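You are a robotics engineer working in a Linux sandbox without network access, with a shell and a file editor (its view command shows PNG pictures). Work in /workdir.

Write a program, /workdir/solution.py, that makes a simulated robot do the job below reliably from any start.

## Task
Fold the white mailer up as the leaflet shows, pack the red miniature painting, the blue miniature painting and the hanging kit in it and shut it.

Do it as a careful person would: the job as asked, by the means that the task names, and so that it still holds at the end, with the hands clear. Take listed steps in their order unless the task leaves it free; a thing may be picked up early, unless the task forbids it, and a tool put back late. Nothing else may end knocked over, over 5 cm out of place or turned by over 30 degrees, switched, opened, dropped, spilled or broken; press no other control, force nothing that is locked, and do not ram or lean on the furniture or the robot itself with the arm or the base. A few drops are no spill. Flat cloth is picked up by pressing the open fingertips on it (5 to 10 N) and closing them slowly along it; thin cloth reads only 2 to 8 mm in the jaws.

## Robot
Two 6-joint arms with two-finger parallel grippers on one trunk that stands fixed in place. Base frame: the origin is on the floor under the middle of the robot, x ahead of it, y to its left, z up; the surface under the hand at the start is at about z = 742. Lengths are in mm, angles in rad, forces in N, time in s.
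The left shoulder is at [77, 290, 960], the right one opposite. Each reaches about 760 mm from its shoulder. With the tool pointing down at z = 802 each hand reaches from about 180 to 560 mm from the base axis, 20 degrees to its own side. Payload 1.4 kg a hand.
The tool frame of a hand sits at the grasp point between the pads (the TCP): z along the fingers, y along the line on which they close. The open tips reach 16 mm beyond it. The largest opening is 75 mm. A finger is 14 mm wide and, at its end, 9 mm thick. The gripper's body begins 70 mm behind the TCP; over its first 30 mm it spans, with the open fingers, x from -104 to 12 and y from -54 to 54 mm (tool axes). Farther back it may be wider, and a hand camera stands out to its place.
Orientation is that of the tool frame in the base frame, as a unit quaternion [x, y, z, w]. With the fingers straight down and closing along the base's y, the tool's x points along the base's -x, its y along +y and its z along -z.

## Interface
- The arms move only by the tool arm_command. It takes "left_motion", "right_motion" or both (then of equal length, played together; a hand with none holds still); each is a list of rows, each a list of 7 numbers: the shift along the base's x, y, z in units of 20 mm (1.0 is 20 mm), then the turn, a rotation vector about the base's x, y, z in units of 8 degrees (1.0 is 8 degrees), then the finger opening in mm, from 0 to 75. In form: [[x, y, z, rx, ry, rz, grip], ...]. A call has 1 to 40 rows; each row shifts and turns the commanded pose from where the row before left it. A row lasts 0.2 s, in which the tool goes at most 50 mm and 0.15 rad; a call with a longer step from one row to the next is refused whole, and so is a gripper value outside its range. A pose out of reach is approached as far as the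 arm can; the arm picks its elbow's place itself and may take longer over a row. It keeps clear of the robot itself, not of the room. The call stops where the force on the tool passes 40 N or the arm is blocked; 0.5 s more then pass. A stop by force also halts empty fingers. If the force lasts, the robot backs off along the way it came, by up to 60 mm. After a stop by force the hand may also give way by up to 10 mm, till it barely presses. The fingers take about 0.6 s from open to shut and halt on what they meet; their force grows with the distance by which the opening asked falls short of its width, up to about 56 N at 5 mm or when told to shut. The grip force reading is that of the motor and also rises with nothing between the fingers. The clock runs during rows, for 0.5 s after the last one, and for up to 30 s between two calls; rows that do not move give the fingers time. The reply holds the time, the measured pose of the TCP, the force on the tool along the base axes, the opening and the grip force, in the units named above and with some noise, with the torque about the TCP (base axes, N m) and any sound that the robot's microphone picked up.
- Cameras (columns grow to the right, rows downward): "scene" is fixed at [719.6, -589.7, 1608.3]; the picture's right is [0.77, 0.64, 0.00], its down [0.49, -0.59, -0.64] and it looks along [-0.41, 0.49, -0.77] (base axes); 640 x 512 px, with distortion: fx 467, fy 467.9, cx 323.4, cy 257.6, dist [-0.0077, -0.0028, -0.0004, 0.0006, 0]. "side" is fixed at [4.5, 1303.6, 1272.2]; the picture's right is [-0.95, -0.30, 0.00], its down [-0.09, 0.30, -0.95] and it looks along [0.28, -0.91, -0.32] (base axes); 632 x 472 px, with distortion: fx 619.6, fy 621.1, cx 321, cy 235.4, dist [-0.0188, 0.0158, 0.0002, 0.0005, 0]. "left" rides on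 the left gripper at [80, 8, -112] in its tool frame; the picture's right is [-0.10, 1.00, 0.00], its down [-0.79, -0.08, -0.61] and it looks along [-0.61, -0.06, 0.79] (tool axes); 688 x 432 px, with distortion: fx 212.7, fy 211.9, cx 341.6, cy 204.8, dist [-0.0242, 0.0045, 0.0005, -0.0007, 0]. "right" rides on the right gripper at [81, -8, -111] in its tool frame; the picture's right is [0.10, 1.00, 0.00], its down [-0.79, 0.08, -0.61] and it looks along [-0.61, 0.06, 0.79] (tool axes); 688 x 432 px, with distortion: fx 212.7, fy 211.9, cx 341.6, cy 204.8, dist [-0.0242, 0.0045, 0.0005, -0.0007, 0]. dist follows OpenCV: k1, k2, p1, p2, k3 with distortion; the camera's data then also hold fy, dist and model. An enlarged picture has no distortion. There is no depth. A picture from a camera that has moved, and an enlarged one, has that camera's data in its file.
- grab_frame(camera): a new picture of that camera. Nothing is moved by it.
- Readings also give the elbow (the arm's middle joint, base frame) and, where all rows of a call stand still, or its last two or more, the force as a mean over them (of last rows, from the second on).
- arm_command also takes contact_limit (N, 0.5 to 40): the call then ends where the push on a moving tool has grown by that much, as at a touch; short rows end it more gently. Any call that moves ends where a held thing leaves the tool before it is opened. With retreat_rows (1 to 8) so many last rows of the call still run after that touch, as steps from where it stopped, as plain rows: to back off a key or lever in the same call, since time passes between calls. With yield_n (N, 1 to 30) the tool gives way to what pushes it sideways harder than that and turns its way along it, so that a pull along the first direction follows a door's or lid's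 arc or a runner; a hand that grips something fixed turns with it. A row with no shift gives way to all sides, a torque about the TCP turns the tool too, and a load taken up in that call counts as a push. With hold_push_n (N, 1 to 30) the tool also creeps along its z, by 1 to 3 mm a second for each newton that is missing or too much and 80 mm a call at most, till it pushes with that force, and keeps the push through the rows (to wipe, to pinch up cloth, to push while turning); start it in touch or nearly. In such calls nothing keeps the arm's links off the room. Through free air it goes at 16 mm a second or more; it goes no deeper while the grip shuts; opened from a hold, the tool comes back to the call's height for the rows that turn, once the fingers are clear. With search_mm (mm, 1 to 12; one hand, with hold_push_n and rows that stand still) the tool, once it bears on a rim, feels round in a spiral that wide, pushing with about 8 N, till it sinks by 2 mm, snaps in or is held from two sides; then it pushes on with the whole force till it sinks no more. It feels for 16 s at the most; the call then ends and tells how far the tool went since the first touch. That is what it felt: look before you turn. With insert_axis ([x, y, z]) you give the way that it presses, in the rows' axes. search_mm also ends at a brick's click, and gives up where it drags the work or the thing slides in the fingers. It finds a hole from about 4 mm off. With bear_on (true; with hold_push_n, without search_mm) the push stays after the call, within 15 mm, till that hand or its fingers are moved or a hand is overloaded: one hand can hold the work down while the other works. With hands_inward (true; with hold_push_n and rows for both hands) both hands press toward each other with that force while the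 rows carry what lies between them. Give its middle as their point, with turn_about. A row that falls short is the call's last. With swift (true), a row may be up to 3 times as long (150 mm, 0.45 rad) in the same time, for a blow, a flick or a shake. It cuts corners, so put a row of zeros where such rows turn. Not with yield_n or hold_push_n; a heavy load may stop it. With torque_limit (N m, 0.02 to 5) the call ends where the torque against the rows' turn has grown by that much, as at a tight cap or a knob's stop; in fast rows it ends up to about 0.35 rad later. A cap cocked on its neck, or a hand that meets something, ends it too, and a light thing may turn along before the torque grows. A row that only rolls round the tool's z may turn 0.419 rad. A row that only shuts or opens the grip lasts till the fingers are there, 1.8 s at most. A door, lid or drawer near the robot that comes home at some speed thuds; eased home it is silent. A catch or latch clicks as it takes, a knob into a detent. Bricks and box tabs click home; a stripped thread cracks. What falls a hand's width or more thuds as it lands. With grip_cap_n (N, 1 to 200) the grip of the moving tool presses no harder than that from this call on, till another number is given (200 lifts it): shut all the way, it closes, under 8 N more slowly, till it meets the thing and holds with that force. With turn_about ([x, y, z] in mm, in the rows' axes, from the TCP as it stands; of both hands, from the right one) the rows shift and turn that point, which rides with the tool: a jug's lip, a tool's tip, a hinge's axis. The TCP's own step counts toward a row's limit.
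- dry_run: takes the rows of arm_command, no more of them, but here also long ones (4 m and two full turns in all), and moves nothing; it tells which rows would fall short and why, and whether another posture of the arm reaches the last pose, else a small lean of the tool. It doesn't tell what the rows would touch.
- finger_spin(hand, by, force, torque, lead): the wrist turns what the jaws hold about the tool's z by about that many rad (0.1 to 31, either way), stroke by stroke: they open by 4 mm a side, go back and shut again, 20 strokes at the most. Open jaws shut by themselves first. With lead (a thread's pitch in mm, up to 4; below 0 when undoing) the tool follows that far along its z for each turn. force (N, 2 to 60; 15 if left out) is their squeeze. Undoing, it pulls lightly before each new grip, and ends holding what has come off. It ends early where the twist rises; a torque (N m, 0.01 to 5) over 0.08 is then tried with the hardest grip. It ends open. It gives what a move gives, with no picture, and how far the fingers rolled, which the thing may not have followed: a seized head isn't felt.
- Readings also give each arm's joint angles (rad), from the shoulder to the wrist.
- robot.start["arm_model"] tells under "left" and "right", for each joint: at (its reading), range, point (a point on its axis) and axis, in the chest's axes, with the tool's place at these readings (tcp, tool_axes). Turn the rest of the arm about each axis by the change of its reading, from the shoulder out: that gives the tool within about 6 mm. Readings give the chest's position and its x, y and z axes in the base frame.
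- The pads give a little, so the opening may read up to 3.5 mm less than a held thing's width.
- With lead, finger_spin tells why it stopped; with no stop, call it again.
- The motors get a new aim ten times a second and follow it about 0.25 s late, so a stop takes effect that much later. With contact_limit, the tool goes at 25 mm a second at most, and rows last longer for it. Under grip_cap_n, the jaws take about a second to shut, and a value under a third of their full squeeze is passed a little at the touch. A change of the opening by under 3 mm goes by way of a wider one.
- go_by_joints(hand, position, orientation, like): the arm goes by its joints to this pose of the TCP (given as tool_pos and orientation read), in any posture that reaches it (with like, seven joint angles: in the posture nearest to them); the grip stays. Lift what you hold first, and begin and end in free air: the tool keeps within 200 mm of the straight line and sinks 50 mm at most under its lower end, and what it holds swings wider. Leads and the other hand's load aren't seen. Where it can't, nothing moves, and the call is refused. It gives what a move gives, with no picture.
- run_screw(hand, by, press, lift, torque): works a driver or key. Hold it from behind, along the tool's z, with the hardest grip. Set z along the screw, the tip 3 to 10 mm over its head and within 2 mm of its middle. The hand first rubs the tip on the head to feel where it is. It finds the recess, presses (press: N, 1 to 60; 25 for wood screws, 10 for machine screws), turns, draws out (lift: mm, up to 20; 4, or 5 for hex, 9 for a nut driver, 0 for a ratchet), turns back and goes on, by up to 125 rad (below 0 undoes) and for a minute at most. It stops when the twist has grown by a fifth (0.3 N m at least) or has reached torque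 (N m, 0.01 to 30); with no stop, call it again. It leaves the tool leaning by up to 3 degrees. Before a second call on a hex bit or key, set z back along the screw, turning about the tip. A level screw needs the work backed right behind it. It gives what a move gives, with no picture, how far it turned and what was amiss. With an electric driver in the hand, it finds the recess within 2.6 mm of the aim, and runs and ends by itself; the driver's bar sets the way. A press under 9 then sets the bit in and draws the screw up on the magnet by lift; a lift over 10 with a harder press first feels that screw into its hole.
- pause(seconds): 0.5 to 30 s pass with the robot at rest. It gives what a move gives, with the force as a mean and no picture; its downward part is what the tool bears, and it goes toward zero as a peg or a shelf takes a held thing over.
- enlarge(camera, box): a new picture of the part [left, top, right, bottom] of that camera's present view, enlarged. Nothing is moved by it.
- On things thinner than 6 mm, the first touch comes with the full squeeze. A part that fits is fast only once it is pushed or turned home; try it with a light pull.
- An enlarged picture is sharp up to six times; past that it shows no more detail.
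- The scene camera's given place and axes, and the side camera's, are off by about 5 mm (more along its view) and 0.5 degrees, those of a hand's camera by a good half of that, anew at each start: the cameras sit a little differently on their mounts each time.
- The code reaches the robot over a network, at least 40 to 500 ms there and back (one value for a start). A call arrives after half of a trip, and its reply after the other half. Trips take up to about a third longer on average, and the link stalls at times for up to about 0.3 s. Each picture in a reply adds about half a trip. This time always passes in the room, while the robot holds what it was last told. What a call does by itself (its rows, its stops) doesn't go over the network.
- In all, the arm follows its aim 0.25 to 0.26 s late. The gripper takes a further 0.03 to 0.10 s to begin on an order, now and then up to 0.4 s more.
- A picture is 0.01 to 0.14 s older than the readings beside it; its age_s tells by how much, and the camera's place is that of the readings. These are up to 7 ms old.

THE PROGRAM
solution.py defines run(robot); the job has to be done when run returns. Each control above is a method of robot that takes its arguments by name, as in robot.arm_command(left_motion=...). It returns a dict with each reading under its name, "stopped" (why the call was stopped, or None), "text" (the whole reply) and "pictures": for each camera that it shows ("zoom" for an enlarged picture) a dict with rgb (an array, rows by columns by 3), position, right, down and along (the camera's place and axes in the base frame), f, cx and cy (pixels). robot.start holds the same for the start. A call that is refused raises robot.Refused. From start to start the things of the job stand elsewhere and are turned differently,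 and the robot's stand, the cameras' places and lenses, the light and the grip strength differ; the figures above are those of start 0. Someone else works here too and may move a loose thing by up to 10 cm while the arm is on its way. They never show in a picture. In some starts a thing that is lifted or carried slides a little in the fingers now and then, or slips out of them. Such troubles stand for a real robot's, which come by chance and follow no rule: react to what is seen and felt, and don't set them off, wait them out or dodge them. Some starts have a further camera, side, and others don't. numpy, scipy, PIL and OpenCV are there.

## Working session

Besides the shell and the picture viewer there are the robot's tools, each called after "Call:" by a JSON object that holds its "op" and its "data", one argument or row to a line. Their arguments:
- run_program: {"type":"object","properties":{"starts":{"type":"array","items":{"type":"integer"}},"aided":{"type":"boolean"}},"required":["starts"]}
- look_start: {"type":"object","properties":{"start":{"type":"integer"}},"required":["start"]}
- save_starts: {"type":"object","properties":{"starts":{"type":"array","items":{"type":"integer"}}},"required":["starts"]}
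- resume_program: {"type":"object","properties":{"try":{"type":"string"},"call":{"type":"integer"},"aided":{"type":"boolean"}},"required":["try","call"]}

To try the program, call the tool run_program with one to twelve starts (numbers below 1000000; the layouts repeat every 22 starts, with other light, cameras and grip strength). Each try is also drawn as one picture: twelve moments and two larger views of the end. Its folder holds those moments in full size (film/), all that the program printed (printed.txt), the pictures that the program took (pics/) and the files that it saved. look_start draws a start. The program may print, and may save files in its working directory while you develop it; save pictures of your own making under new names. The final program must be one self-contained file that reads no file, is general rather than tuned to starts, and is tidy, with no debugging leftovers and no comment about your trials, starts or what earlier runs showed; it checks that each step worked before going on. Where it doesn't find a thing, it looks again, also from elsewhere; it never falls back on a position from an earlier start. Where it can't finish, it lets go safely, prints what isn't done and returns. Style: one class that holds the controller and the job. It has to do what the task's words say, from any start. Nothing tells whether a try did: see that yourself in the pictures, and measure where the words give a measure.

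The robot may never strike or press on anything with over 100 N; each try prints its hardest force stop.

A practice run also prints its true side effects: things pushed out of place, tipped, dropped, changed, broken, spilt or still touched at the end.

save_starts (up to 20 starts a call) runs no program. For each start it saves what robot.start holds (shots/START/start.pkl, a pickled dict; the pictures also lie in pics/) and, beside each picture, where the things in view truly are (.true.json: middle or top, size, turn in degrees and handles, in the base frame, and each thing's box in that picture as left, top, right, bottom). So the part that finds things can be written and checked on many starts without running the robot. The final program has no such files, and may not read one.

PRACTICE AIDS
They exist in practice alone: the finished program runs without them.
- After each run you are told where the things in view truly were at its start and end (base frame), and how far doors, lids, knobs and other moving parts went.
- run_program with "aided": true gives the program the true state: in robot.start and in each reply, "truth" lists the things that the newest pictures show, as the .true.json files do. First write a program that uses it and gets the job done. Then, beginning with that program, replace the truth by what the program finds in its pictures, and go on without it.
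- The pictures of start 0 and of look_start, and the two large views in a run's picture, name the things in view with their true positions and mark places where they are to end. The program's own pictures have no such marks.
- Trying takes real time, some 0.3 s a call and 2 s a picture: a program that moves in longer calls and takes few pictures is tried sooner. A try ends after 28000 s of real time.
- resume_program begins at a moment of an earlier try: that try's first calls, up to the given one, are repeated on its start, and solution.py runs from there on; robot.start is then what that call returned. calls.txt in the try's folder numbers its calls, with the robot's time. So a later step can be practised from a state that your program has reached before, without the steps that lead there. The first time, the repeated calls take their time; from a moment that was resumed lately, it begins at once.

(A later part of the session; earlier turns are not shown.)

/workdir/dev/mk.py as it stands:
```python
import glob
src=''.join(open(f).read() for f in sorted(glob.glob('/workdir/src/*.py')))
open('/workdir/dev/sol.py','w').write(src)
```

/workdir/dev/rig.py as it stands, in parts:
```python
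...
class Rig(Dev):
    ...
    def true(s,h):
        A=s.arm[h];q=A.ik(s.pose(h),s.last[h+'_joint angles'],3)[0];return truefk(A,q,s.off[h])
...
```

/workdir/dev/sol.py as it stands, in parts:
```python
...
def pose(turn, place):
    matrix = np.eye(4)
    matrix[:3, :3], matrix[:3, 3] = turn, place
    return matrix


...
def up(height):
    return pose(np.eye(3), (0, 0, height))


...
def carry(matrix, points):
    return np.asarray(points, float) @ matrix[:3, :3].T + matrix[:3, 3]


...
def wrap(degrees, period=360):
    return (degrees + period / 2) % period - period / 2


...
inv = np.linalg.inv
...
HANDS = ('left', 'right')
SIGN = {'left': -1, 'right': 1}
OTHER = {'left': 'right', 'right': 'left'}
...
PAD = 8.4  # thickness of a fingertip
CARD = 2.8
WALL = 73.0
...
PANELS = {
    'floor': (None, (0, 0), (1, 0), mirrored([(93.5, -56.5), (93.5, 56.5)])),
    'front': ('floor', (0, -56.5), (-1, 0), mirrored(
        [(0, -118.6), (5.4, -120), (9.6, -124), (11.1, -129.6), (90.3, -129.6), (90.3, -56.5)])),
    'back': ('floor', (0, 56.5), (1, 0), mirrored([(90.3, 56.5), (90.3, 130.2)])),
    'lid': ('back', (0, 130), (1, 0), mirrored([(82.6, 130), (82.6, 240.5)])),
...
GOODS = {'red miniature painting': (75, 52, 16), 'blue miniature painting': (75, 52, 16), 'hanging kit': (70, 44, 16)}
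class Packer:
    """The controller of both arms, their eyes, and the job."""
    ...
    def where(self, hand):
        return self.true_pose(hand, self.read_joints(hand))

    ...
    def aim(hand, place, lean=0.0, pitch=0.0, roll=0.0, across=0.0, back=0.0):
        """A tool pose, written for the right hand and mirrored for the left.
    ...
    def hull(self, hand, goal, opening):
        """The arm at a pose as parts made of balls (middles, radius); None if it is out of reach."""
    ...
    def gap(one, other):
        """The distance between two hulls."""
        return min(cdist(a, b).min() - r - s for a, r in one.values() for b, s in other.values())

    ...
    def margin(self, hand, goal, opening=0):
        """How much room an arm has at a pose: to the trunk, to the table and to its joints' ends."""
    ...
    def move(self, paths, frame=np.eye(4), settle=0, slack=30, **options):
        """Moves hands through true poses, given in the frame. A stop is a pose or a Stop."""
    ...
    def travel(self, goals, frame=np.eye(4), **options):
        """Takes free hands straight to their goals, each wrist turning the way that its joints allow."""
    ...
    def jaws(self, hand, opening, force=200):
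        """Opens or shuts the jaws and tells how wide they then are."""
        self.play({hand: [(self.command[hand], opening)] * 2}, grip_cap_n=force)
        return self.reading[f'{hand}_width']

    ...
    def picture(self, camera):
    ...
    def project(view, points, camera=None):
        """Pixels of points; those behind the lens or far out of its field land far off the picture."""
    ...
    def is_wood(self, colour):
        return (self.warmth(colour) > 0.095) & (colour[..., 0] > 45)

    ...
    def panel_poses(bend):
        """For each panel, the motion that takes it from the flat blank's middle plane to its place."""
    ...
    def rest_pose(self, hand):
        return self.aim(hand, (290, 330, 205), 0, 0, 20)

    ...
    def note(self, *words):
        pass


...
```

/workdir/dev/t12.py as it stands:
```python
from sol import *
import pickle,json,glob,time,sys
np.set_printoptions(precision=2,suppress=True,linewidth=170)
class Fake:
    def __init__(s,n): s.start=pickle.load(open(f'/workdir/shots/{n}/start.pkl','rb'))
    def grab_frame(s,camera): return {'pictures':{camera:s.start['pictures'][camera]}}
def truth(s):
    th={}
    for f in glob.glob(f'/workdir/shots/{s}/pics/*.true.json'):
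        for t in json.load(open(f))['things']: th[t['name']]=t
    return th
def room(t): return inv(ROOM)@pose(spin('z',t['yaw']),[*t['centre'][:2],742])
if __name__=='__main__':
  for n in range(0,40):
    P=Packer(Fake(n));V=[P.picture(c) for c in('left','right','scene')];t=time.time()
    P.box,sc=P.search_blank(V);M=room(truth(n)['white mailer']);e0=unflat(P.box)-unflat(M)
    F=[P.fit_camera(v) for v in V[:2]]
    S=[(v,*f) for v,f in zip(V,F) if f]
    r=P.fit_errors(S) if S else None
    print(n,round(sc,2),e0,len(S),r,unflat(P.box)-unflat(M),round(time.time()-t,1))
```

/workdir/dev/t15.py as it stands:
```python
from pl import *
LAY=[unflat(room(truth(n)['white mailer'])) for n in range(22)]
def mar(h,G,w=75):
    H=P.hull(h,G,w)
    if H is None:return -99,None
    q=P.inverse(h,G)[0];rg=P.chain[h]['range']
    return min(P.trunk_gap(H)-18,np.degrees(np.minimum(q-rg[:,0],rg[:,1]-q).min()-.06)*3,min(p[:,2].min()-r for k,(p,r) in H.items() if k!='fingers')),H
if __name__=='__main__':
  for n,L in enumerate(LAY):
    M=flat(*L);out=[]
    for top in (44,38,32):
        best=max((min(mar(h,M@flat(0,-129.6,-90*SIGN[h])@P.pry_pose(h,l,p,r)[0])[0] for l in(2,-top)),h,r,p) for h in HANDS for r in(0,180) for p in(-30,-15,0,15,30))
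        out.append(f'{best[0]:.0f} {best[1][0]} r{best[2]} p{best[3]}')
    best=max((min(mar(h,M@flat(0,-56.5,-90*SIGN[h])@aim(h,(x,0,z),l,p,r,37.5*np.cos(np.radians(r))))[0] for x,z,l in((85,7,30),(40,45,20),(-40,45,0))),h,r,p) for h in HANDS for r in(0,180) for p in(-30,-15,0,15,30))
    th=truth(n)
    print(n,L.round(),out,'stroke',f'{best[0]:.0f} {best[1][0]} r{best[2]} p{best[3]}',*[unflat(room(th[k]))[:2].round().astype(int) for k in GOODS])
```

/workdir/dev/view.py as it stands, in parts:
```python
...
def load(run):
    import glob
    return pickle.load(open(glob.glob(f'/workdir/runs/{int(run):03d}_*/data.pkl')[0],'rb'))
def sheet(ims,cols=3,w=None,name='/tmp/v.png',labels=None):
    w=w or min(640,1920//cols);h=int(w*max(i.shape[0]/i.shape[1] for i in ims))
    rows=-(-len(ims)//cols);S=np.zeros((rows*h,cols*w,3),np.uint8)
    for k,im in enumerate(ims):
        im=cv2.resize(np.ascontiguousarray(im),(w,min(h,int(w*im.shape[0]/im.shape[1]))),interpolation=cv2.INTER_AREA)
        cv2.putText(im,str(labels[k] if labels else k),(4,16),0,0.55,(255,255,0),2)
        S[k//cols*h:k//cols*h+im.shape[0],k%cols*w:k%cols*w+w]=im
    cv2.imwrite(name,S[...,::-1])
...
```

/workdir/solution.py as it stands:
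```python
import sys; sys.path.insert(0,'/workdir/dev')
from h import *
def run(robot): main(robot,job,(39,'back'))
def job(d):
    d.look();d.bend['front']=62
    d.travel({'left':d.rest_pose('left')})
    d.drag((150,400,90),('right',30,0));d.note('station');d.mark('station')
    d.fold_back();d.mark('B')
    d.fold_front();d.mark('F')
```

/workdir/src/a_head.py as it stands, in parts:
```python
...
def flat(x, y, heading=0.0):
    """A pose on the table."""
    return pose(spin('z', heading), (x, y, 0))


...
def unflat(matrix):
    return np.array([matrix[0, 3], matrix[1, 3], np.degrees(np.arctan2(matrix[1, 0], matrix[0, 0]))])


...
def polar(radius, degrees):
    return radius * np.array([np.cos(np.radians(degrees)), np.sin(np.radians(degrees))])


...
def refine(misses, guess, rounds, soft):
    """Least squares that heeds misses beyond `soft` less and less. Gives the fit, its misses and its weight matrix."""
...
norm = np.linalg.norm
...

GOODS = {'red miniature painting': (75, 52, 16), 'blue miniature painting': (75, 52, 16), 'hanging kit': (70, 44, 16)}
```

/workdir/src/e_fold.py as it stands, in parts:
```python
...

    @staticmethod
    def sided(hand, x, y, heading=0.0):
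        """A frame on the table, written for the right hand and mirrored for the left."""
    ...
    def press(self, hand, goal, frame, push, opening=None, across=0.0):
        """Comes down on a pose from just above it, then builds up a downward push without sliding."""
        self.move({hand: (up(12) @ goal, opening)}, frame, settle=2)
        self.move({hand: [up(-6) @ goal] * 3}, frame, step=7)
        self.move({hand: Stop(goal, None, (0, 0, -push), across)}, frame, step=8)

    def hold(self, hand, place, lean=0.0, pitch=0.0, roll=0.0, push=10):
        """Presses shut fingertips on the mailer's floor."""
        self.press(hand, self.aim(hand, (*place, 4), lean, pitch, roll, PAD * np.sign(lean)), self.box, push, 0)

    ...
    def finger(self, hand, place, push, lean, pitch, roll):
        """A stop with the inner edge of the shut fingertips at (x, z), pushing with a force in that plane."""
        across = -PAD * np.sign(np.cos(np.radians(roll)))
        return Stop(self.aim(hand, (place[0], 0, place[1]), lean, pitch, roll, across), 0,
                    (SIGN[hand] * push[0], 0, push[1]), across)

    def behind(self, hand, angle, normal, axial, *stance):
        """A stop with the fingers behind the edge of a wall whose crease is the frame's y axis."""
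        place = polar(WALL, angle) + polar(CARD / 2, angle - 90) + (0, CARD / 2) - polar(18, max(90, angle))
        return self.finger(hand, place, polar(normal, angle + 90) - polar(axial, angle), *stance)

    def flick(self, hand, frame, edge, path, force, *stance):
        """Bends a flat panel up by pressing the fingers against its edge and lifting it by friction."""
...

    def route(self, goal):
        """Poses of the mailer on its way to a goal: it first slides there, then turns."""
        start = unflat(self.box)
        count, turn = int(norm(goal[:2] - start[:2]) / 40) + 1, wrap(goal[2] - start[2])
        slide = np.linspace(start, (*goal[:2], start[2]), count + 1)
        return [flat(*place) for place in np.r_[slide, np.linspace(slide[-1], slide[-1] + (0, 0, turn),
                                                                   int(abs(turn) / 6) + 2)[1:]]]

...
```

```bash
cd /workdir; ./v 2: 6 280 | cut -c1-170
```

```text
/workdir/runs/044_start18
resumed back 50 [np.float64(1.2), np.float64(1.1)]
    #0 look F=61 lw=-1? L=3? | dM [-0.9  1.1  1. ] 
   drag ('right', 15, 180) 13 20
    #1 look F=61 lw=-1? L=3? | dM [14.9 -3.6 -4.9] 
   drag ('right', 30, 0) 10 10
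[113] station l:[-71.4 439.6 205.4] e[-0.4 -0.6  1.7] F[-1.2 -1.6  1.7] w74.5 r:[ 39.8 -83.2  60.1] e[ 40.6 -12.2  19.9] F[1.6 1.  4.1] w4.0
    #2 station lt=4 F=64 lo=2 lw=-1? L=3? | dM [ 78.2 -16.8 -20.7] tilt10
== station call 67 t=113.0
[128] rolled l:[-0.9 87.5 15.1] e[ 32.9 -43.1  87.6] F[ 0.9  6.3 19.9] w0.2 r:[ 42.1  55.9 171.7] e[ 37.5 -59.2  18.3] F[ 9.7 -9.5  4.5] w3.1
    #3 rolled li=6 lt=6 F=36 lo=2 lfe=2 lbe=-1 lw=14 B=73 L=-4 | dM [ 62.4  52.6 -12.7] tilt71
[136] down l:[ 17.  335.2  37. ] e[14.9  2.2 11.6] F[-0.5  2.5  1.4] w0.2 r:[ 14.9 -18.9  50.2] e[31.  34.  17.9] F[2.6 1.7 9.8] w1.6
    #4 down li=1? F=83 lw=4 B=8 L=-2 | dM [18.6 45.9 -1.7] 
[148] over l:[-18.1  26.5   1.5] e[ 10.2 -10.5  42.5] F[-5.8 10.3 13.2] w0.2 r:[  3.6 -92.3  26.8] e[10.   3.7 18. ] F[0.  0.6 5.2] w2.2
    #5 over li=1? F=33 lbe=1 lw=5 B=11 L=-2 | dM [ 1.  10.2  2.3] 
[150] back set l:[ 1.3 96.  26.9] e[ 2.4 -1.7  3.4] F[ 2.  -0.9  0.1] w0.2 r:[  3.5 -92.3  26.8] e[ 9.9  3.7 18. ] F[1.2 0.4 5.5] w2.2
    #6 back set li=1? F=33 lbe=1 lw=5 B=11 L=-2 | dM [ 1.  10.2  2.3] 
== B call 89 t=150.4
[166] free l:[-0.5 67.9  2.1] e[ 35.7 -44.5  69.3] F[ 1.3 -1.2 10.9] w0.2 r:[ -0.6 -76.8 112.2] e[-0.7  0.1 -4.3] F[-1.1  0.  -1.9] w45.1
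    #7 free li=1? F=61 ro=2 lo=2 lbe=1 lw=5 B=11 | dM [ 1.  11.2  2.3] tilt11
[169] 60 l:[-0.5 68.   2.1] e[ 35.7 -44.4  69.3] F[ 0.8 -3.   9.5] w0.2 r:[  23.1 -102.8   46.2] e[-2.5 -0.5 -2.5] F[-3.4 -1.3 -0.4] w0.0
    #8 60 li=1? F=61 ro=2 lo=2 lbe=1 lw=5 B=11 | dM [ 1.  11.2  2.3] tilt11
[170] 78 l:[-0.5 68.1  2.1] e[ 35.7 -44.3  69.3] F[ 1.9 -1.7 10.2] w0.2 r:[ 21.6 -70.4  52.7] e[-1.3 -3.1 -3.2] F[ 4.9 -1.2 -2.2] w0.0
    #9 78 li=1? F=66 ro=2 lo=2 lbe=1 lw=5 B=13 | dM [ 1.  11.2  2.3] tilt12
[172] 97 l:[-0.6 68.2  2. ] e[ 35.6 -44.3  69.2] F[ 1.4 -1.4 10.2] w0.2 r:[ 19.  -47.1  52.4] e[ 2.7 -7.2  3.2] F[-6.  -2.8  1.8] w0.0
    #10 97 li=1? F=83 ro=2 lo=2 lbe=1 lw=5 B=15 | dM [ 1.  12.2  2.3] tilt15
[173] 120 l:[-0.6 68.2  2. ] e[ 35.6 -44.2  69.2] F[ 2.3 -1.8 10.9] w0.2 r:[ 18.3 -46.6  39.3] e[  6.7 -17.8   2.8] F[ 0.9 -3.7  3.4] w0.0
    #11 120 li=1? F=91 ro=2 lo=2 lbe=1 lw=5 B=10 | dM [ 1.  11.2  2.3] tilt9
[175] 145 l:[-0.6 68.2  2. ] e[ 35.6 -44.2  69.2] F[ 0.5 -2.  11.9] w0.2 r:[ 17.8 -43.2  19.6] e[ 10.4 -22.8   4.6] F[-0.6 -5.1  5.9] w0.0
    #12 145 li=1? F=111 lbe=1 lw=5 B=7 | dM [ 1.  10.2  2.3] 
[176] 168 l:[-0.5 68.2  2.2] e[ 35.7 -44.2  69.4] F[ 1.2 -1.3 10.3] w0.2 r:[ 17.5 -35.   13. ] e[ 14.4 -13.8  23.7] F[-2.4 -6.9 16.4] w0.0
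    #13 168 rfe=-2 li=1? F=137 lfe=-3 lbe=1 lw=5 B=7 | dM [ 1.  10.2  2.3] 
[179] front set l:[-0.8 68.6  2. ] e[ 35.5 -43.8  69.2] F[ 1.  -1.5 10.8] w0.2 r:[ 23.1 -86.1 123.3] e[-1.9  1.1 -0.5] F[ 0.3 -0.4 -1.2] w0.0
    #14 front set rfe=-1 li=1? F=72 ro=2 lo=2 lfe=-1 lbe=1 lw=5 B=13 | dM [ 1.  12.2  2.3] tilt13
== F call 113 t=178.9
```

View /tmp/v.png

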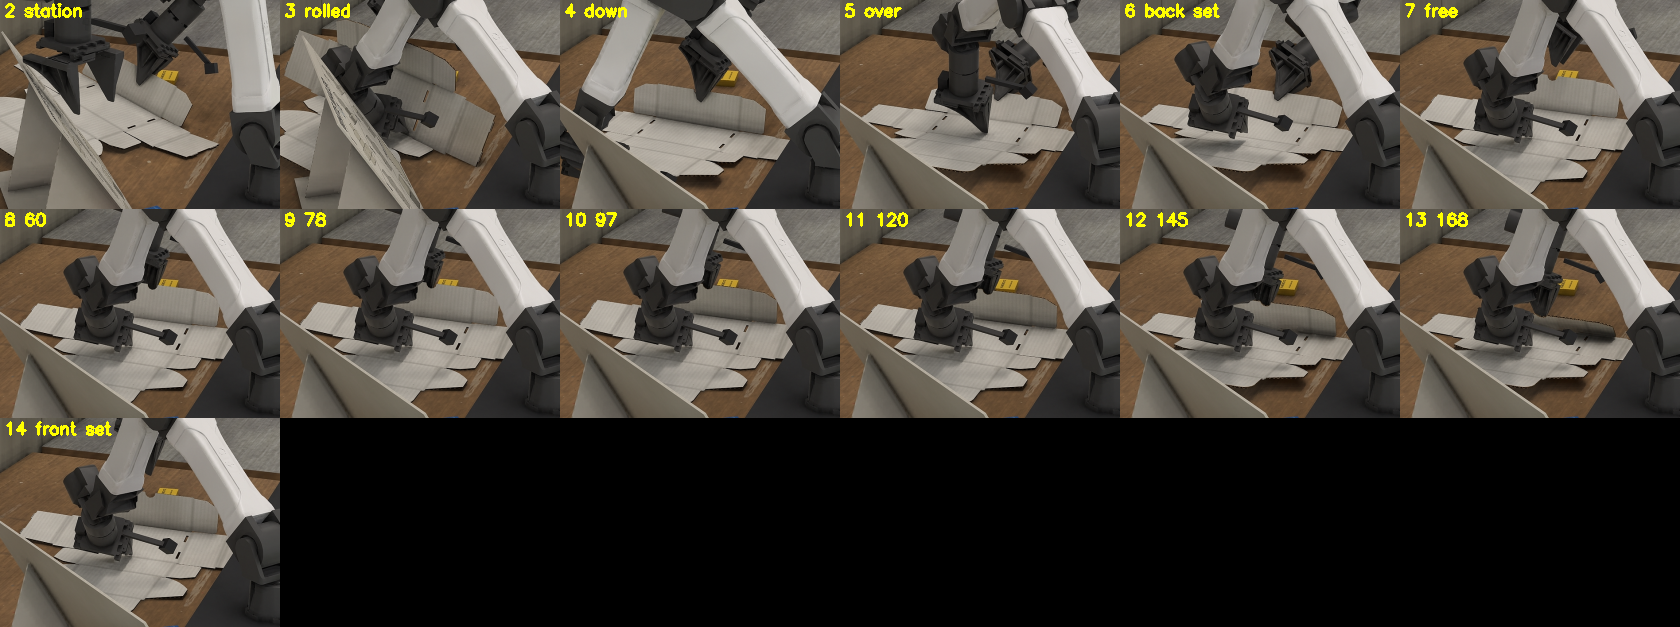

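```bash
cd /workdir; python3 - <<'E'
import sys; sys.path.insert(0,'/workdir/dev')
from view import *
import glob
f=sorted(glob.glob('runs/044_start18/film/*.png'));print([x[-10:] for x in f])
D=load(44);P=D['pics']
L=cv2.imread('shots/18/pics/000_left.png')[...,::-1]
S=cv2.imread('shots/18/pics/000_scene.png')[...,::-1]
sheet([L,S,P[0]['rgb'],P[1]['rgb'],cv2.imread(f[3])[...,::-1],cv2.imread(f[4])[...,::-1]],3,600)
E
```

```text
['00_79s.png', '01_85s.png', '02_95s.png', '3_107s.png', '4_113s.png', '5_121s.png', '6_129s.png', '7_136s.png', '8_144s.png', '9_163s.png', '0_172s.png', '1_179s.png']
```

View /tmp/v.png

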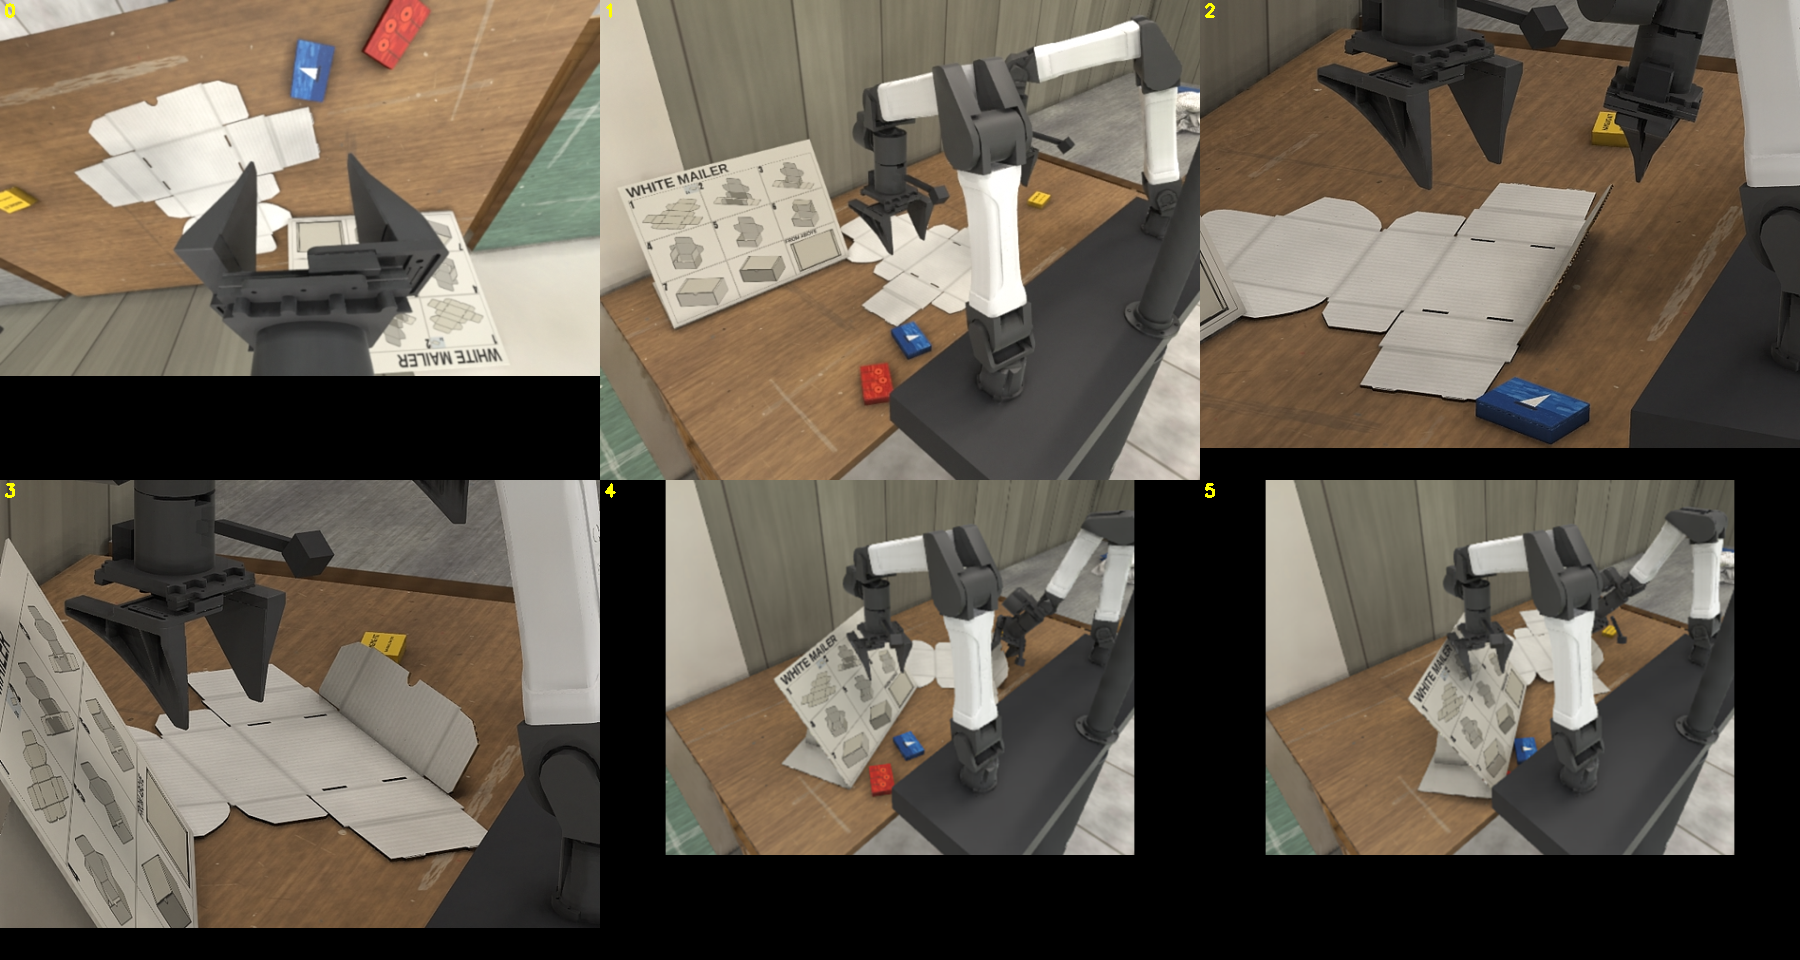

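```bash
cd /workdir/dev; cat > t20.py <<'E'
from t12 import *
S={}
for n in range(40):
    P=Packer(Fake(n));th=truth(n)
    for c in('left','right','scene'):
        V=P.picture(c);hsv=cv2.cvtColor(V['rgb'],cv2.COLOR_RGB2HSV_FULL).astype(float)
        hsv[...,0]=wrap(hsv[...,0]*360/256)
        seen=[t['name'] for t in json.load(open(f'/workdir/shots/{n}/pics/000_{c}.true.json'))['things']]
        if c=='scene':
          for k in GOODS:
            if k not in seen: continue
            g=np.stack(np.meshgrid(np.linspace(-22,22,9),np.linspace(-12,12,7),[16]),-1).reshape(-1,3)
            u=P.project(V,carry(room(th[k]),g)).round().astype(int)
            if (u<0).any() or (u>=V['rgb'].shape[1::-1]).any(): continue
            S.setdefault(k,[]).append(np.median(hsv[u[:,1],u[:,0]],0))
        g=np.stack(np.meshgrid(np.linspace(-600,600,60),np.linspace(300,560,20),[0]),-1).reshape(-1,3)
        u=P.project(V,g).round().astype(int);u=u[((u>=0)&(u<V['rgb'].shape[1::-1])).all(1)]
        w=P.is_wood(V['colour'][u[:,1],u[:,0]]);x=hsv[u[w,1],u[w,0]]
        S.setdefault('wood lo',[]).append(np.percentile(x,5,0));S.setdefault('wood hi',[]).append(np.percentile(x,95,0))
for k,v in S.items(): print(k,len(v),*np.percentile(v,(0,10,50,90,100),0).T.round())
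E
python3 t20.py
```

```text
wood lo 120 [ 7. 27. 28. 31. 34.] [ 74.  83.  97. 105. 115.] [ 60.  89. 112. 129. 149.]
wood hi 120 [27. 31. 32. 35. 38.] [105. 112. 130. 161. 185.] [118. 135. 162. 185. 215.]
red miniature painting 40 [ 3.  4.  6.  7. 48.] [ 11. 161. 178. 193. 197.] [ 46. 127. 176. 200. 208.]
blue miniature painting 40 [-149. -145. -143. -139.   39.] [  7. 127. 155. 163. 171.] [ 64. 124. 157. 182. 212.]
hanging kit 40 [-160.   38.   45.   49.   51.] [  4.  16. 179. 188. 193.] [ 55.  84. 195. 235. 255.]
```

```bash
cd /workdir; sed -n 3,22p runs/039_start18/solution.py | cut -c1-230; grep -n "flick" -B1 -A6 runs/039_start18/log.txt | cut -c1-150 | head -20; head -12 runs/039_start18/log.txt | cut -c1-150
```

```text
def run(robot): main(robot,job,(33,'above'))
def job(d):
    h='right';A=d.aim;r=180;p=-8;d.sync()
    fr=d.box@flat(45,-56.5,-90)
    d.flick(h,fr,73,[(polar(73,a),polar(n,a+90)-polar(6,a),l) for a,n,l in((25,1.7,0),(52,2.7,5))],6.5,p,r)
    d.move({h:[d.finger(h,(66,38),(0,0),10,p,r),d.finger(h,(85,25),(0,0),15,p,r),d.finger(h,(80,8),(0,0),20,p,r)]},fr,step=15)
    d.move({h:[d.behind(h,a,n,x,l,p,r) for a,n,x,l in((22,0,3,20),(45,2.4,3,20),(70,3.4,1,20),(95,5,1,15),(115,7,2,10))]},fr,step=12)
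    d.move({h:[d.behind(h,85,2,0,15,p,r),d.behind(h,50,0,0,15,p,r),d.finger(h,(60,95),(0,0),10,p,r)]},fr,step=20)
    d.move({'left':[A('left',(55,5,10),35),A('left',(70,5,110),35),(inv(d.box)@d.rest_pose('left'),75)]},d.box);d.see('back');d.mark('back')
    def G(rr,l,p,r):
        x,z=polar(rr,90-l);return flat(0,-56.5,-90)@A(h,(x,0,z),l,p,r)
    def grip(l,p,r):
        d.move({h:[(G(100,l,p,r),50)]},d.box);d.move({h:G(42,l,p,r)},d.box,settle=1);print(d.jaws(h,0))
    def drag(Q,l,p,r):
        d.move({h:[flat(*q)@G(42,l,p,r) for q in Q]},step=20,turn=.08);d.box=flat(*Q[-1]);d.rep('dragged',[h]);d.see('dragged',size=500)
    def free(l,p,r):
        d.jaws(h,40);d.move({h:G(110,l,p,r)},d.box);d.see('free',size=500);d.sync()
    grip(20,0,180);drag([(110,380,20),(140,380,45)],20,0,180);free(20,0,180)
    d.move({h:[G(110,20,10,r) for r in(135,90,45)]},d.box,turn=.14)
    p=30
resumed above 39 [np.float64(0.4), np.float64(0.3)]
    #0 back F=62 lw=-1? L=3? | dM [-0.9  1.1  1. ] 
== back call 50 t=79.1
2.4
[88] dragged r:[  8.1 -69.6  41.9] e[7.6 1.2 0.7] F[-0.4 -0.4  1.4] w2.4
    #1 dragged F=66 lw=-1? B=2 L=3? | dM [15.3  0.9 -4.7] tilt3
    #2 free F=62 lw=-1? L=3? | dM [14.6  0.1 -3.7] 
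2.8
[104] dragged r:[  2.6 -68.   43.3] e[3.7 3.  4. ] F[-3.8  3.3  1.3] w2.8
    #3 dragged lt=1 F=68 lo=2 lbe=2 lw=-1? L=3? | dM [11.9  2.9 -4.7] tilt3
[117] held l:[-2.5 78.6  2.7] e[ 34.8 -58.1  95.9] F[ 0.2 -0.6 12.8] w0.0 r:[  1.9 -70.9  42.8] e[3.  0.3 3.6] F[1.3 0.2 1.1] w2.7
== held call 72 t=116.8
```

```bash
cd /workdir; python3 - <<'E'
s=open('src/c_eye.py').read()
s+='''
    # ------------------------------------------------------------ finding the goods

    def spot(self, view, name, base=0.0):
        """One of the goods as a view shows it, lying at a height: its pose and the fit's miss; None if unseen."""
        hue, saturation, value = np.moveaxis(cv2.cvtColor(view['rgb'], cv2.COLOR_RGB2HSV_FULL).astype(float), -1, 0)
        size, (middle, spread, vivid) = GOODS[name]
        mask = (np.abs(wrap(hue * 360 / 256 - middle)) < spread) & (saturation > vivid) & (value > 35)
        mask = cv2.morphologyEx(mask.astype(np.uint8), cv2.MORPH_CLOSE, np.ones((3, 3)))
        mask = cv2.morphologyEx(mask, cv2.MORPH_OPEN, np.ones((3, 3)))
        corners = np.array(list(itertools.product((-.5, .5), (-.5, .5), (0, 1)))) * size + (0, 0, base)
        directions, fits = polar(1, np.arange(0, 360, 10)), []
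        for patch in sorted(cv2.findContours(mask, cv2.RETR_EXTERNAL, cv2.CHAIN_APPROX_SIMPLE)[0], key=cv2.contourArea)[-4:]:
            pixels = patch[:, 0].astype(float)
            ray = np.r_[((pixels.min(0) + pixels.max(0)) / 2 - (view['cx'], view['cy'])) / view['f'], 1]
            depth = (base + 8 - view['pose'][2, 3]) / (view['pose'][2, :3] @ ray)
            x, y, _ = carry(view['pose'], ray * depth)
            if depth < 0 or abs(x) > 640 or not 150 < y < 720 or cv2.contourArea(patch) * (depth / view['f']) ** 2 < 700:
                continue
            extent = (pixels @ directions).max(0) + 0.5

            def misses(guess):
                return (self.project(view, carry(flat(*guess), corners)) @ directions).max(0) - extent

            for heading in (0, 45, 90, 135):
                place, left, _ = refine(misses, (x, y, heading), 8, 1.5)
                fits.append((np.abs(left).mean() * depth / view['f'], *place))
        if not fits or min(fits)[0] > 12:
            return None
        return flat(*min(fits)[1:]), min(fits)[0]
'''
open('src/c_eye.py','w').write(s)
s=open('src/a_head.py').read()
s=s.replace('''GOODS = {'red miniature painting': (75, 52, 16), 'blue miniature painting': (75, 52, 16), 'hanging kit': (70, 44, 16)}''',
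'''# What is packed, in this order: size, and colour (hue, its spread, least saturation).
GOODS = {'red miniature painting': ((75, 52, 16), (0, 16, 110)),
         'blue miniature painting': ((75, 52, 16), (217, 25, 80)),
         'hanging kit': ((70, 44, 16), (50, 10, 130))}''')
open('src/a_head.py','w').write(s)
E
cd dev; python3 mk.py; cat > t21.py <<'E'
from t12 import *
import itertools
E={}
for n in range(40):
    P=Packer(Fake(n));th=truth(n);o=[]
    V={c:P.picture(c) for c in('left','right','scene')}
    for k in GOODS:
        r=[]
        for c,v in V.items():
            f=P.spot(v,k)
            if f: e=unflat(f[0])-unflat(room(th[k]));e[2]=wrap(e[2],180);r.append((f[1],c,e));E.setdefault((k[:3],c),[]).append((f[1],norm(e[:2]),abs(e[2])))
        if not r: print(n,k,'unseen');continue
        b=min(r,key=lambda x:x[0])
        if norm(b[2][:2])>30 or abs(b[2][2])>10: print(n,k,[(round(a,1),c,e.round()) for a,c,e in r])
for k,v in sorted(E.items()): print(k,len(v),*np.percentile(v,(50,90,100),0).T.round(1))
E
time python3 t21.py
```

```text
0 blue miniature painting [(np.float64(1.6), 'left', array([-5., -1.,  2.])), (np.float64(0.6), 'right', array([-37.,  -3.,   4.])), (np.float64(3.4), 'scene', array([-11., -10.,  -6.]))]
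2 blue miniature painting [(np.float64(2.0), 'left', array([-3., -5., -1.])), (np.float64(0.8), 'right', array([-34.,  12.,  -3.])), (np.float64(1.1), 'scene', array([7., 0., 0.]))]
9 blue miniature painting [(np.float64(1.5), 'right', array([-32., -15.,   4.])), (np.float64(2.7), 'scene', array([-2., -5.,  2.]))]
9 hanging kit [(np.float64(3.4), 'right', array([-15.,  19., -10.])), (np.float64(5.4), 'scene', array([ -1.,  -2., -33.]))]
12 blue miniature painting [(np.float64(1.7), 'left', array([ 1., -1., -0.])), (np.float64(0.8), 'right', array([-57.,  11.,   2.])), (np.float64(2.0), 'scene', array([19.,  4., -2.]))]
15 hanging kit [(np.float64(1.0), 'left', array([39., 14., -2.])), (np.float64(2.4), 'right', array([ -9., -25.,   0.])), (np.float64(1.4), 'scene', array([-3., -3., -2.]))]
16 red miniature painting [(np.float64(1.0), 'left', array([5., 2., 1.])), (np.float64(1.0), 'right', array([-23., -32.,   0.])), (np.float64(1.6), 'scene', array([1., 0., 0.]))]
16 blue miniature painting [(np.float64(1.8), 'left', array([ 3.,  5., -0.])), (np.float64(1.7), 'right', array([-13., -29.,   6.])), (np.float64(4.2), 'scene', array([-1.,  1., -6.]))]
22 blue miniature painting [(np.float64(1.7), 'left', array([-5.,  3.,  2.])), (np.float64(0.9), 'right', array([-32.,   3.,   7.])), (np.float64(7.4), 'scene', array([-26.,  16., -88.]))]
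24 blue miniature painting [(np.float64(3.4), 'left', array([-6., -9.,  1.])), (np.float64(0.6), 'right', array([-31.,  10.,  -3.])), (np.float64(3.9), 'scene', array([-9.,  8., -1.]))]
25 blue miniature painting [(np.float64(1.6), 'left', array([-38.,  -3.,   1.])), (np.float64(1.3), 'right', array([-61.,  27.,   5.])), (np.float64(2.1), 'scene', array([ 2.,  3., -1.]))]
31 blue miniature painting [(np.float64(10.1), 'left', array([-23., -19.,  69.])), (np.float64(1.2), 'right', array([-37., -15.,   2.])), (np.float64(1.9), 'scene', array([10., -1.,  0.]))]
31 hanging kit [(np.float64(1.4), 'left', array([ 9., 43.,  2.])), (np.float64(2.4), 'right', array([-20.,  16.,  -1.])), (np.float64(1.5), 'scene', array([  4., -13., -10.]))]
34 blue miniature painting [(np.float64(1.7), 'left', array([ 2., -5.,  0.])), (np.float64(0.7), 'right', array([-45.,   5.,   3.])), (np.float64(0.8), 'scene', array([21., -2., -0.]))]
39 blue miniature painting [(np.float64(9.4), 'left', array([-3.,  7., 19.])), (np.float64(3.3), 'right', array([13., 10., 14.])), (np.float64(3.4), 'scene', array([-25.,  -4.,  -9.]))]
('blu', 'left') 37 [ 2.6  9.7 11.3] [12.1 29.7 45.9] [ 2.7 18.2 68.6]
('blu', 'right') 36 [2.8 4.5 6.2] [30.4 53.9 79.3] [ 6.1 14.3 88.5]
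('blu', 'scene') 38 [2.1 4.  7.4] [10.7 19.3 30.4] [ 1.2  6.9 88. ]
('han', 'left') 28 [1.6 5.2 9.3] [ 26.   76.8 117.5] [ 3.5 33.5 85.1]
('han', 'right') 38 [1.5 2.9 9.8] [17.8 28.6 37.1] [ 1.3  6.  38.7]
('han', 'scene') 33 [1.8 5.3 8.8] [13.7 25.  35.4] [ 2.2 28.7 84.5]
('red', 'left') 39 [ 1.1  3.2 10.8] [13.4 31.5 44.7] [ 1.7  4.7 72.8]
('red', 'right') 35 [1.9 5.2 9.1] [ 25.7  61.7 109.9] [ 1.8 17.7 87. ]
('red', 'scene') 38 [ 0.8  1.5 10.9] [10.  19.1 45.6] [ 0.6  1.6 63.2]
real	0m24.216s
user	0m23.628s
sys	0m2.345s
```

```bash
cd /workdir; cat > src/e_goods.py <<'E'

    # ------------------------------------------------------------ handling the goods

    def over(self, hand, place, height):
        """The hand upright over one of the goods, with its jaws across the short side."""
        x, y, heading = unflat(place)
        roll = wrap(SIGN[hand] * heading + 90 - 45, 180) + 45
        return max((self.aim(hand, (SIGN[hand] * x, y, height), 0, pitch, roll + turn)
                    for pitch in (0, -10, 10) for turn in (0, -180, 180)),
                   key=lambda goal: min(self.margin(hand, goal, 75), self.margin(hand, up(70) @ goal, 75), 20))

    def seek(self, names):
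        """Finds goods on the table, from more and more viewpoints."""
        missing = list(names)
        for stand in (None, ((400, 380, 230), -10, 0, 0), ((200, 380, 230), 10, 15, 45), ((420, 330, 200), 0, -15, 90)):
            if stand:
                self.travel({hand: (self.aim(hand, *stand), 75) for hand in HANDS})
            views = [self.picture(camera) for camera in (*HANDS, 'scene')]
            for name in missing[:]:
                fits = [fit for fit in (self.spot(view, name) for view in views) if fit and fit[1] < 6]
                if fits:
                    self.goods[name] = min(fits, key=lambda fit: fit[1])[0]
                    missing.remove(name)
            if not missing:
                return
        raise RuntimeError(f'the {missing[0]} is not to be seen')

    def pick(self, name):
        """Picks up one of the goods and tells which hand has it."""
        for _ in range(6):
            place = self.goods[name]
            hand = 'left' if place[0, 3] < 0 else 'right'
            self.travel({hand: (self.over(hand, place, 95), 75)})
            fit = self.spot(self.picture(hand), name)
            if not fit or fit[1] > 4:
                self.travel({hand: self.rest_pose(hand)})
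                self.seek([name])
                continue
            self.goods[name] = fit[0]
            self.note('spotted', name, unflat(fit[0]), fit[1])
            if norm((fit[0] - place)[:3, 3]) > 25:
                continue
            goal = self.over(hand, fit[0], 3)
            self.move({hand: up(30) @ goal}, settle=1)
            self.move({hand: goal}, step=12)
            self.jaws(hand, 0, 25)
            self.move({hand: up(20) @ goal}, step=12)
            if self.holds(hand, name):
                return hand
            self.move({hand: [goal, (goal, 75), (goal, 75), (goal, 75), up(95) @ goal]}, step=15)
        raise RuntimeError(f'the {name} could not be picked up')

    def holds(self, hand, name):
        return abs(self.reading[f'{hand}_width'] + 1.5 - GOODS[name][0][1]) < 5

    def clear_table(self):
        """Puts aside those goods that lie where the mailer is going to be turned and folded."""
        spots = {'left': [(x, y) for x in (-400, -510) for y in (350, 470)], 'right': [(535, 350), (535, 470)]}
        for _ in range(7):
            self.seek(GOODS)
            near = [name for name, place in self.goods.items() if -340 < place[0, 3] < 500]
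            if not near:
                return
            hand = self.pick(near[0])
            others = np.array([place[:2, 3] for name, place in self.goods.items() if name != near[0]])
            spot = max(spots[hand], key=lambda spot: min(norm(others - spot, axis=1).min(), 110))
            goal = self.over(hand, flat(*spot, 90 + SIGN[hand] * 20), 4)
            self.move({hand: up(30) @ self.where(hand)})
            self.travel({hand: up(50) @ goal})
            self.move({hand: goal}, step=15)
            self.jaws(hand, 75)
            self.move({hand: up(100) @ goal})
            self.travel({hand: self.rest_pose(hand)})
        raise RuntimeError('the table could not be cleared for folding')
E
python3 - <<'E'
s=open('/workdir/src/e_fold.py').read()
a=s.index('    def hold(self, hand, place');b=s.index('    @staticmethod\n    def on_side')
s=s[:a]+'''    def standing(self, hand, point, lean, pitch, roll):
        """The pose at which shut fingertips stand on a point of the mailer's upper face."""
        x, y, _ = carry(self.box, (*point, 0))
        goal = self.aim(hand, (SIGN[hand] * x, y, CARD), lean, pitch, roll)
        return up(np.abs(goal[2, :2]) @ (6, PAD)) @ goal

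    def hold(self, hand, goal, push=18):
        """Pins the mailer to the table."""
        self.travel({hand: (pose(np.eye(3), (0, 0, 40)) @ goal @ up(-60), 0)})
        self.press(hand, goal, np.eye(4), push)

    def unhold(self, hand, goal):
        self.move({hand: [goal, up(12) @ goal, up(40) @ goal @ up(-70)]})

    def card(self, bend, names=PANELS):
        """Panels at the given angles as a hull."""
        poses, parts = self.panel_poses({**self.bend, **bend}), {}
        for name in names:
            rim = self.rim(name, 8)[0]
            rings = [rim.mean(0) + share * (rim[::skip] - rim.mean(0)) for share, skip in ((1, 1), (.7, 2), (.35, 4))]
            parts[name] = carry(self.box @ poses[name], np.concatenate(rings)), CARD / 2
        return parts

'''+s[b:]
s=s.replace('''    def route(self, goal):''','''    def plan_front(self):
        """Chooses which hand lifts the front wall, and how both hands stand for it."""
        swept = [self.card({'front': angle}, ('front', 'left front ear', 'right front ear')) for angle in (60, 95, 130)]
        lifts, plans = [], []
        for hand, pitch, roll, side in itertools.product(HANDS, (-8, -20, 5, 20), (0, 180), (45, -45)):
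            frame = self.box @ flat(side, -56.5, -90 * SIGN[hand])
            poses = [frame @ self.finger(hand, place, (0, 0), lean, pitch, roll).pose
                     for place, lean in (((85, 5), 20), ((73, 0), -3), ((-45, 45), 10))]
            lifts.append((min(30, *(self.margin(hand, goal) for goal in poses)) - abs(pitch + 5) / 5, hand, frame,
                          (pitch, roll), side, poses[2]))
        for room, hand, frame, stance, side, last in sorted(lifts, key=lambda lift: -lift[0])[:6]:
            lifter = self.hull(hand, last, 0)
            for lean, pitch, roll in itertools.product((45, 30, 10), (0, 25, -20), (0, 50)):
                goal = self.standing(OTHER[hand], (-side, 25), lean, pitch, roll)
                holder = self.hull(OTHER[hand], goal, 0)
                if lifter and holder:
                    plans.append((min(room, self.margin(OTHER[hand], goal), (self.gap(lifter, holder) - 60) / 2,
                                      *(2 * self.gap(holder, card) for card in swept)), hand, frame, stance, goal))
        return max(plans, key=lambda plan: plan[0])

    def raise_front(self):
        """Lifts the front wall off the table and creases it, so that the mailer can be held by it."""
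        room, hand, frame, stance, holder = self.plan_front()
        self.hold(OTHER[hand], holder, 20)
        self.travel({hand: self.finger(hand, (WALL + 8, 60), (0, 0), -3, *stance)}, frame)
        self.flick(hand, frame, WALL, [(polar(WALL, angle), polar(normal, angle + 90) - polar(6, angle), lean)
                                       for angle, normal, lean in ((25, 1.7, 0), (52, 2.7, 5))], 6.5, *stance)
        self.move({hand: [self.finger(hand, place, (0, 0), lean, *stance)
                          for place, lean in (((66, 38), 10), ((85, 25), 15), ((80, 8), 20))]}, frame, step=15)
        self.move({hand: [self.behind(hand, *stop, *stance) for stop in (
            (22, 0, 3, 20), (45, 2.4, 3, 20), (70, 3.4, 1, 20), (95, 5, 1, 15), (112, 6.5, 2, 10))]}, frame, step=12)
        self.move({hand: [self.behind(hand, 85, 2, 0, 15, *stance), self.behind(hand, 50, 0, 0, 15, *stance),
                          self.finger(hand, (60, 110), (0, 0), 10, *stance)]}, frame, step=20)
        self.unhold(OTHER[hand], holder)
        self.travel({hand: (self.rest_pose(hand), 75) for hand in HANDS})
        self.bend['front'] = 60

    def route(self, goal):''')
open('/workdir/src/e_fold.py','w').write(s)
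E
cat dev/mk.py; cd dev; python3 mk.py; cat > t22.py <<'E'
from t15 import *
for n,L in enumerate(LAY):
    P.box=flat(*L);t=time.time();room,hand,frame,st,goal=P.plan_front()
    print(n,L.round(),round(room),hand,st,unflat(inv(P.box)@frame)[0].round(),goal[:3,2].round(1),round(time.time()-t,1))
E
python3 t22.py
```

```text
import glob
src=''.join(open(f).read() for f in sorted(glob.glob('/workdir/src/*.py')))
open('/workdir/dev/sol.py','w').write(src)
0 [ 20. 410. -65.] 15 left (-20, 0) -45.0 [-0.6  0.4 -0.6] 5.5
1 [-16. 373. -11.] -9 left (-20, 0) -45.0 [-0.7  0.  -0.7] 3.9
2 [ 37. 421.  39.] 15 right (-8, 0) 45.0 [ 0.6  0.4 -0.6] 4.8
3 [122. 451.  98.] 4 right (20, 0) -45.0 [ 0.7  0.  -0.7] 6.6
4 [  7. 469.   1.] -8 right (-8, 180) 45.0 [ 0.7  0.  -0.7] 5.5
5 [175. 412.  73.] 13 right (-8, 0) 45.0 [ 0.6  0.4 -0.6] 7.7
6 [ 86. 425.   3.] 15 right (-20, 0) 45.0 [ 0.7  0.  -0.7] 4.1
7 [ 31. 417. -56.] 15 left (-8, 0) -45.0 [-0.6  0.4 -0.6] 5.1
8 [-11. 463. -49.] 15 left (-8, 0) -45.0 [-0.6  0.4 -0.6] 5.9
9 [ 39. 394.  -8.] -13 left (5, 180) -45.0 [-0.7 -0.3 -0.7] 3.6
10 [-164.  415.  -41.] 16 left (-20, 0) -45.0 [-0.6  0.4 -0.6] 5.5
11 [-12. 418. -14.] 16 left (-20, 0) -45.0 [-0.7  0.  -0.7] 3.9
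12 [ 36. 367. 144.] 7 right (20, 0) -45.0 [ 0.6  0.4 -0.6] 4.0
13 [ 42. 454. -50.] 15 left (-8, 0) -45.0 [-0.6  0.4 -0.6] 4.2
14 [-118.  402.   82.] 3 right (5, 0) 45.0 [ 0.6  0.4 -0.6] 3.9
15 [ 68. 415.  22.] 16 right (-20, 0) 45.0 [ 0.7  0.  -0.7] 4.4
16 [ 49. 402. -45.] 15 left (-8, 0) -45.0 [-0.6  0.4 -0.6] 4.1
17 [-80. 456.  61.] 6 right (5, 0) 45.0 [ 0.6  0.4 -0.6] 5.2
18 [ -9. 413.   5.] -14 right (5, 180) 45.0 [ 0.7 -0.3 -0.7] 3.9
19 [ 56. 489. -34.] 15 left (-8, 0) -45.0 [-0.7  0.  -0.7] 5.4
20 [ 53. 463. -29.] 15 left (-8, 0) -45.0 [-0.7  0.  -0.7] 5.4
21 [ 56. 391.  14.] 10 right (-20, 0) 45.0 [ 0.7  0.  -0.7] 4.8
```

```bash
cd /workdir; python3 - <<'E'
s=open('/workdir/src/e_fold.py').read()
s=s.replace("itertools.product((45, 30, 10), (0, 25, -20), (0, 50))","itertools.product((55, 40, 20), (0, 25, -20), (0, 45))").replace("(-side, 25)","(-1.5 * side, 38)").replace("((-45, 45), 10))]","((-38, 48), 15))]").replace("(112, 6.5, 2, 10)","(108, 6, 2, 15)")
open('/workdir/src/e_fold.py','w').write(s)
E
cd dev; python3 mk.py; python3 t22.py | awk '{printf "%s | ", $0} NR%2==0{print ""}' | tr -s ' '
```

```text
0 [ 20. 410. -65.] 29 left (-8, 0) -45.0 [-0.6 0.4 -0.7] 4.5 | 1 [-16. 373. -11.] -9 left (-20, 0) -45.0 [-0.8 0. -0.6] 3.8 | 
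2 [ 37. 421. 39.] 29 right (-8, 0) 45.0 [ 0.6 0. -0.8] 3.9 | 3 [122. 451. 98.] 16 right (20, 0) -45.0 [ 0.6 0. -0.8] 5.6 | 
4 [ 7. 469. 1.] 13 right (-8, 180) 45.0 [ 0.8 0. -0.6] 3.9 | 5 [175. 412. 73.] 26 right (-8, 0) 45.0 [ 0.6 0.4 -0.7] 5.5 | 
6 [ 86. 425. 3.] 12 left (-8, 180) -45.0 [-0.8 0. -0.6] 3.6 | 7 [ 31. 417. -56.] 29 left (-8, 0) -45.0 [-0.6 0.4 -0.7] 4.4 | 
8 [-11. 463. -49.] 29 left (-8, 0) -45.0 [-0.6 0. -0.8] 4.7 | 9 [ 39. 394. -8.] -6 left (5, 180) -45.0 [-0.8 0. -0.6] 4.2 | 
10 [-164. 415. -41.] 29 left (-8, 0) -45.0 [-0.6 0. -0.8] 5.6 | 11 [-12. 418. -14.] 24 left (-20, 0) -45.0 [-0.6 0. -0.8] 3.9 | 
12 [ 36. 367. 144.] 19 right (20, 0) -45.0 [ 0.6 0.4 -0.7] 5.6 | 13 [ 42. 454. -50.] 29 left (-8, 0) -45.0 [-0.6 0.4 -0.7] 7.3 | 
14 [-118. 402. 82.] 15 right (5, 0) 45.0 [ 0.6 0.4 -0.7] 5.5 | 15 [ 68. 415. 22.] 27 right (-8, 0) 45.0 [ 0.6 0. -0.8] 4.5 | 
16 [ 49. 402. -45.] 29 left (-8, 0) -45.0 [-0.6 0. -0.8] 3.9 | 17 [-80. 456. 61.] 29 right (-8, 0) 45.0 [ 0.6 0.4 -0.7] 4.9 | 
18 [ -9. 413. 5.] 3 right (5, 180) 45.0 [ 0.8 -0.3 -0.5] 4.5 | 19 [ 56. 489. -34.] 29 left (-8, 0) -45.0 [-0.6 0. -0.8] 4.9 | 
20 [ 53. 463. -29.] 28 left (-8, 0) -45.0 [-0.6 0. -0.8] 3.9 | 21 [ 56. 391. 14.] 10 right (-20, 0) 45.0 [ 0.8 0. -0.6] 3.9 | 
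```

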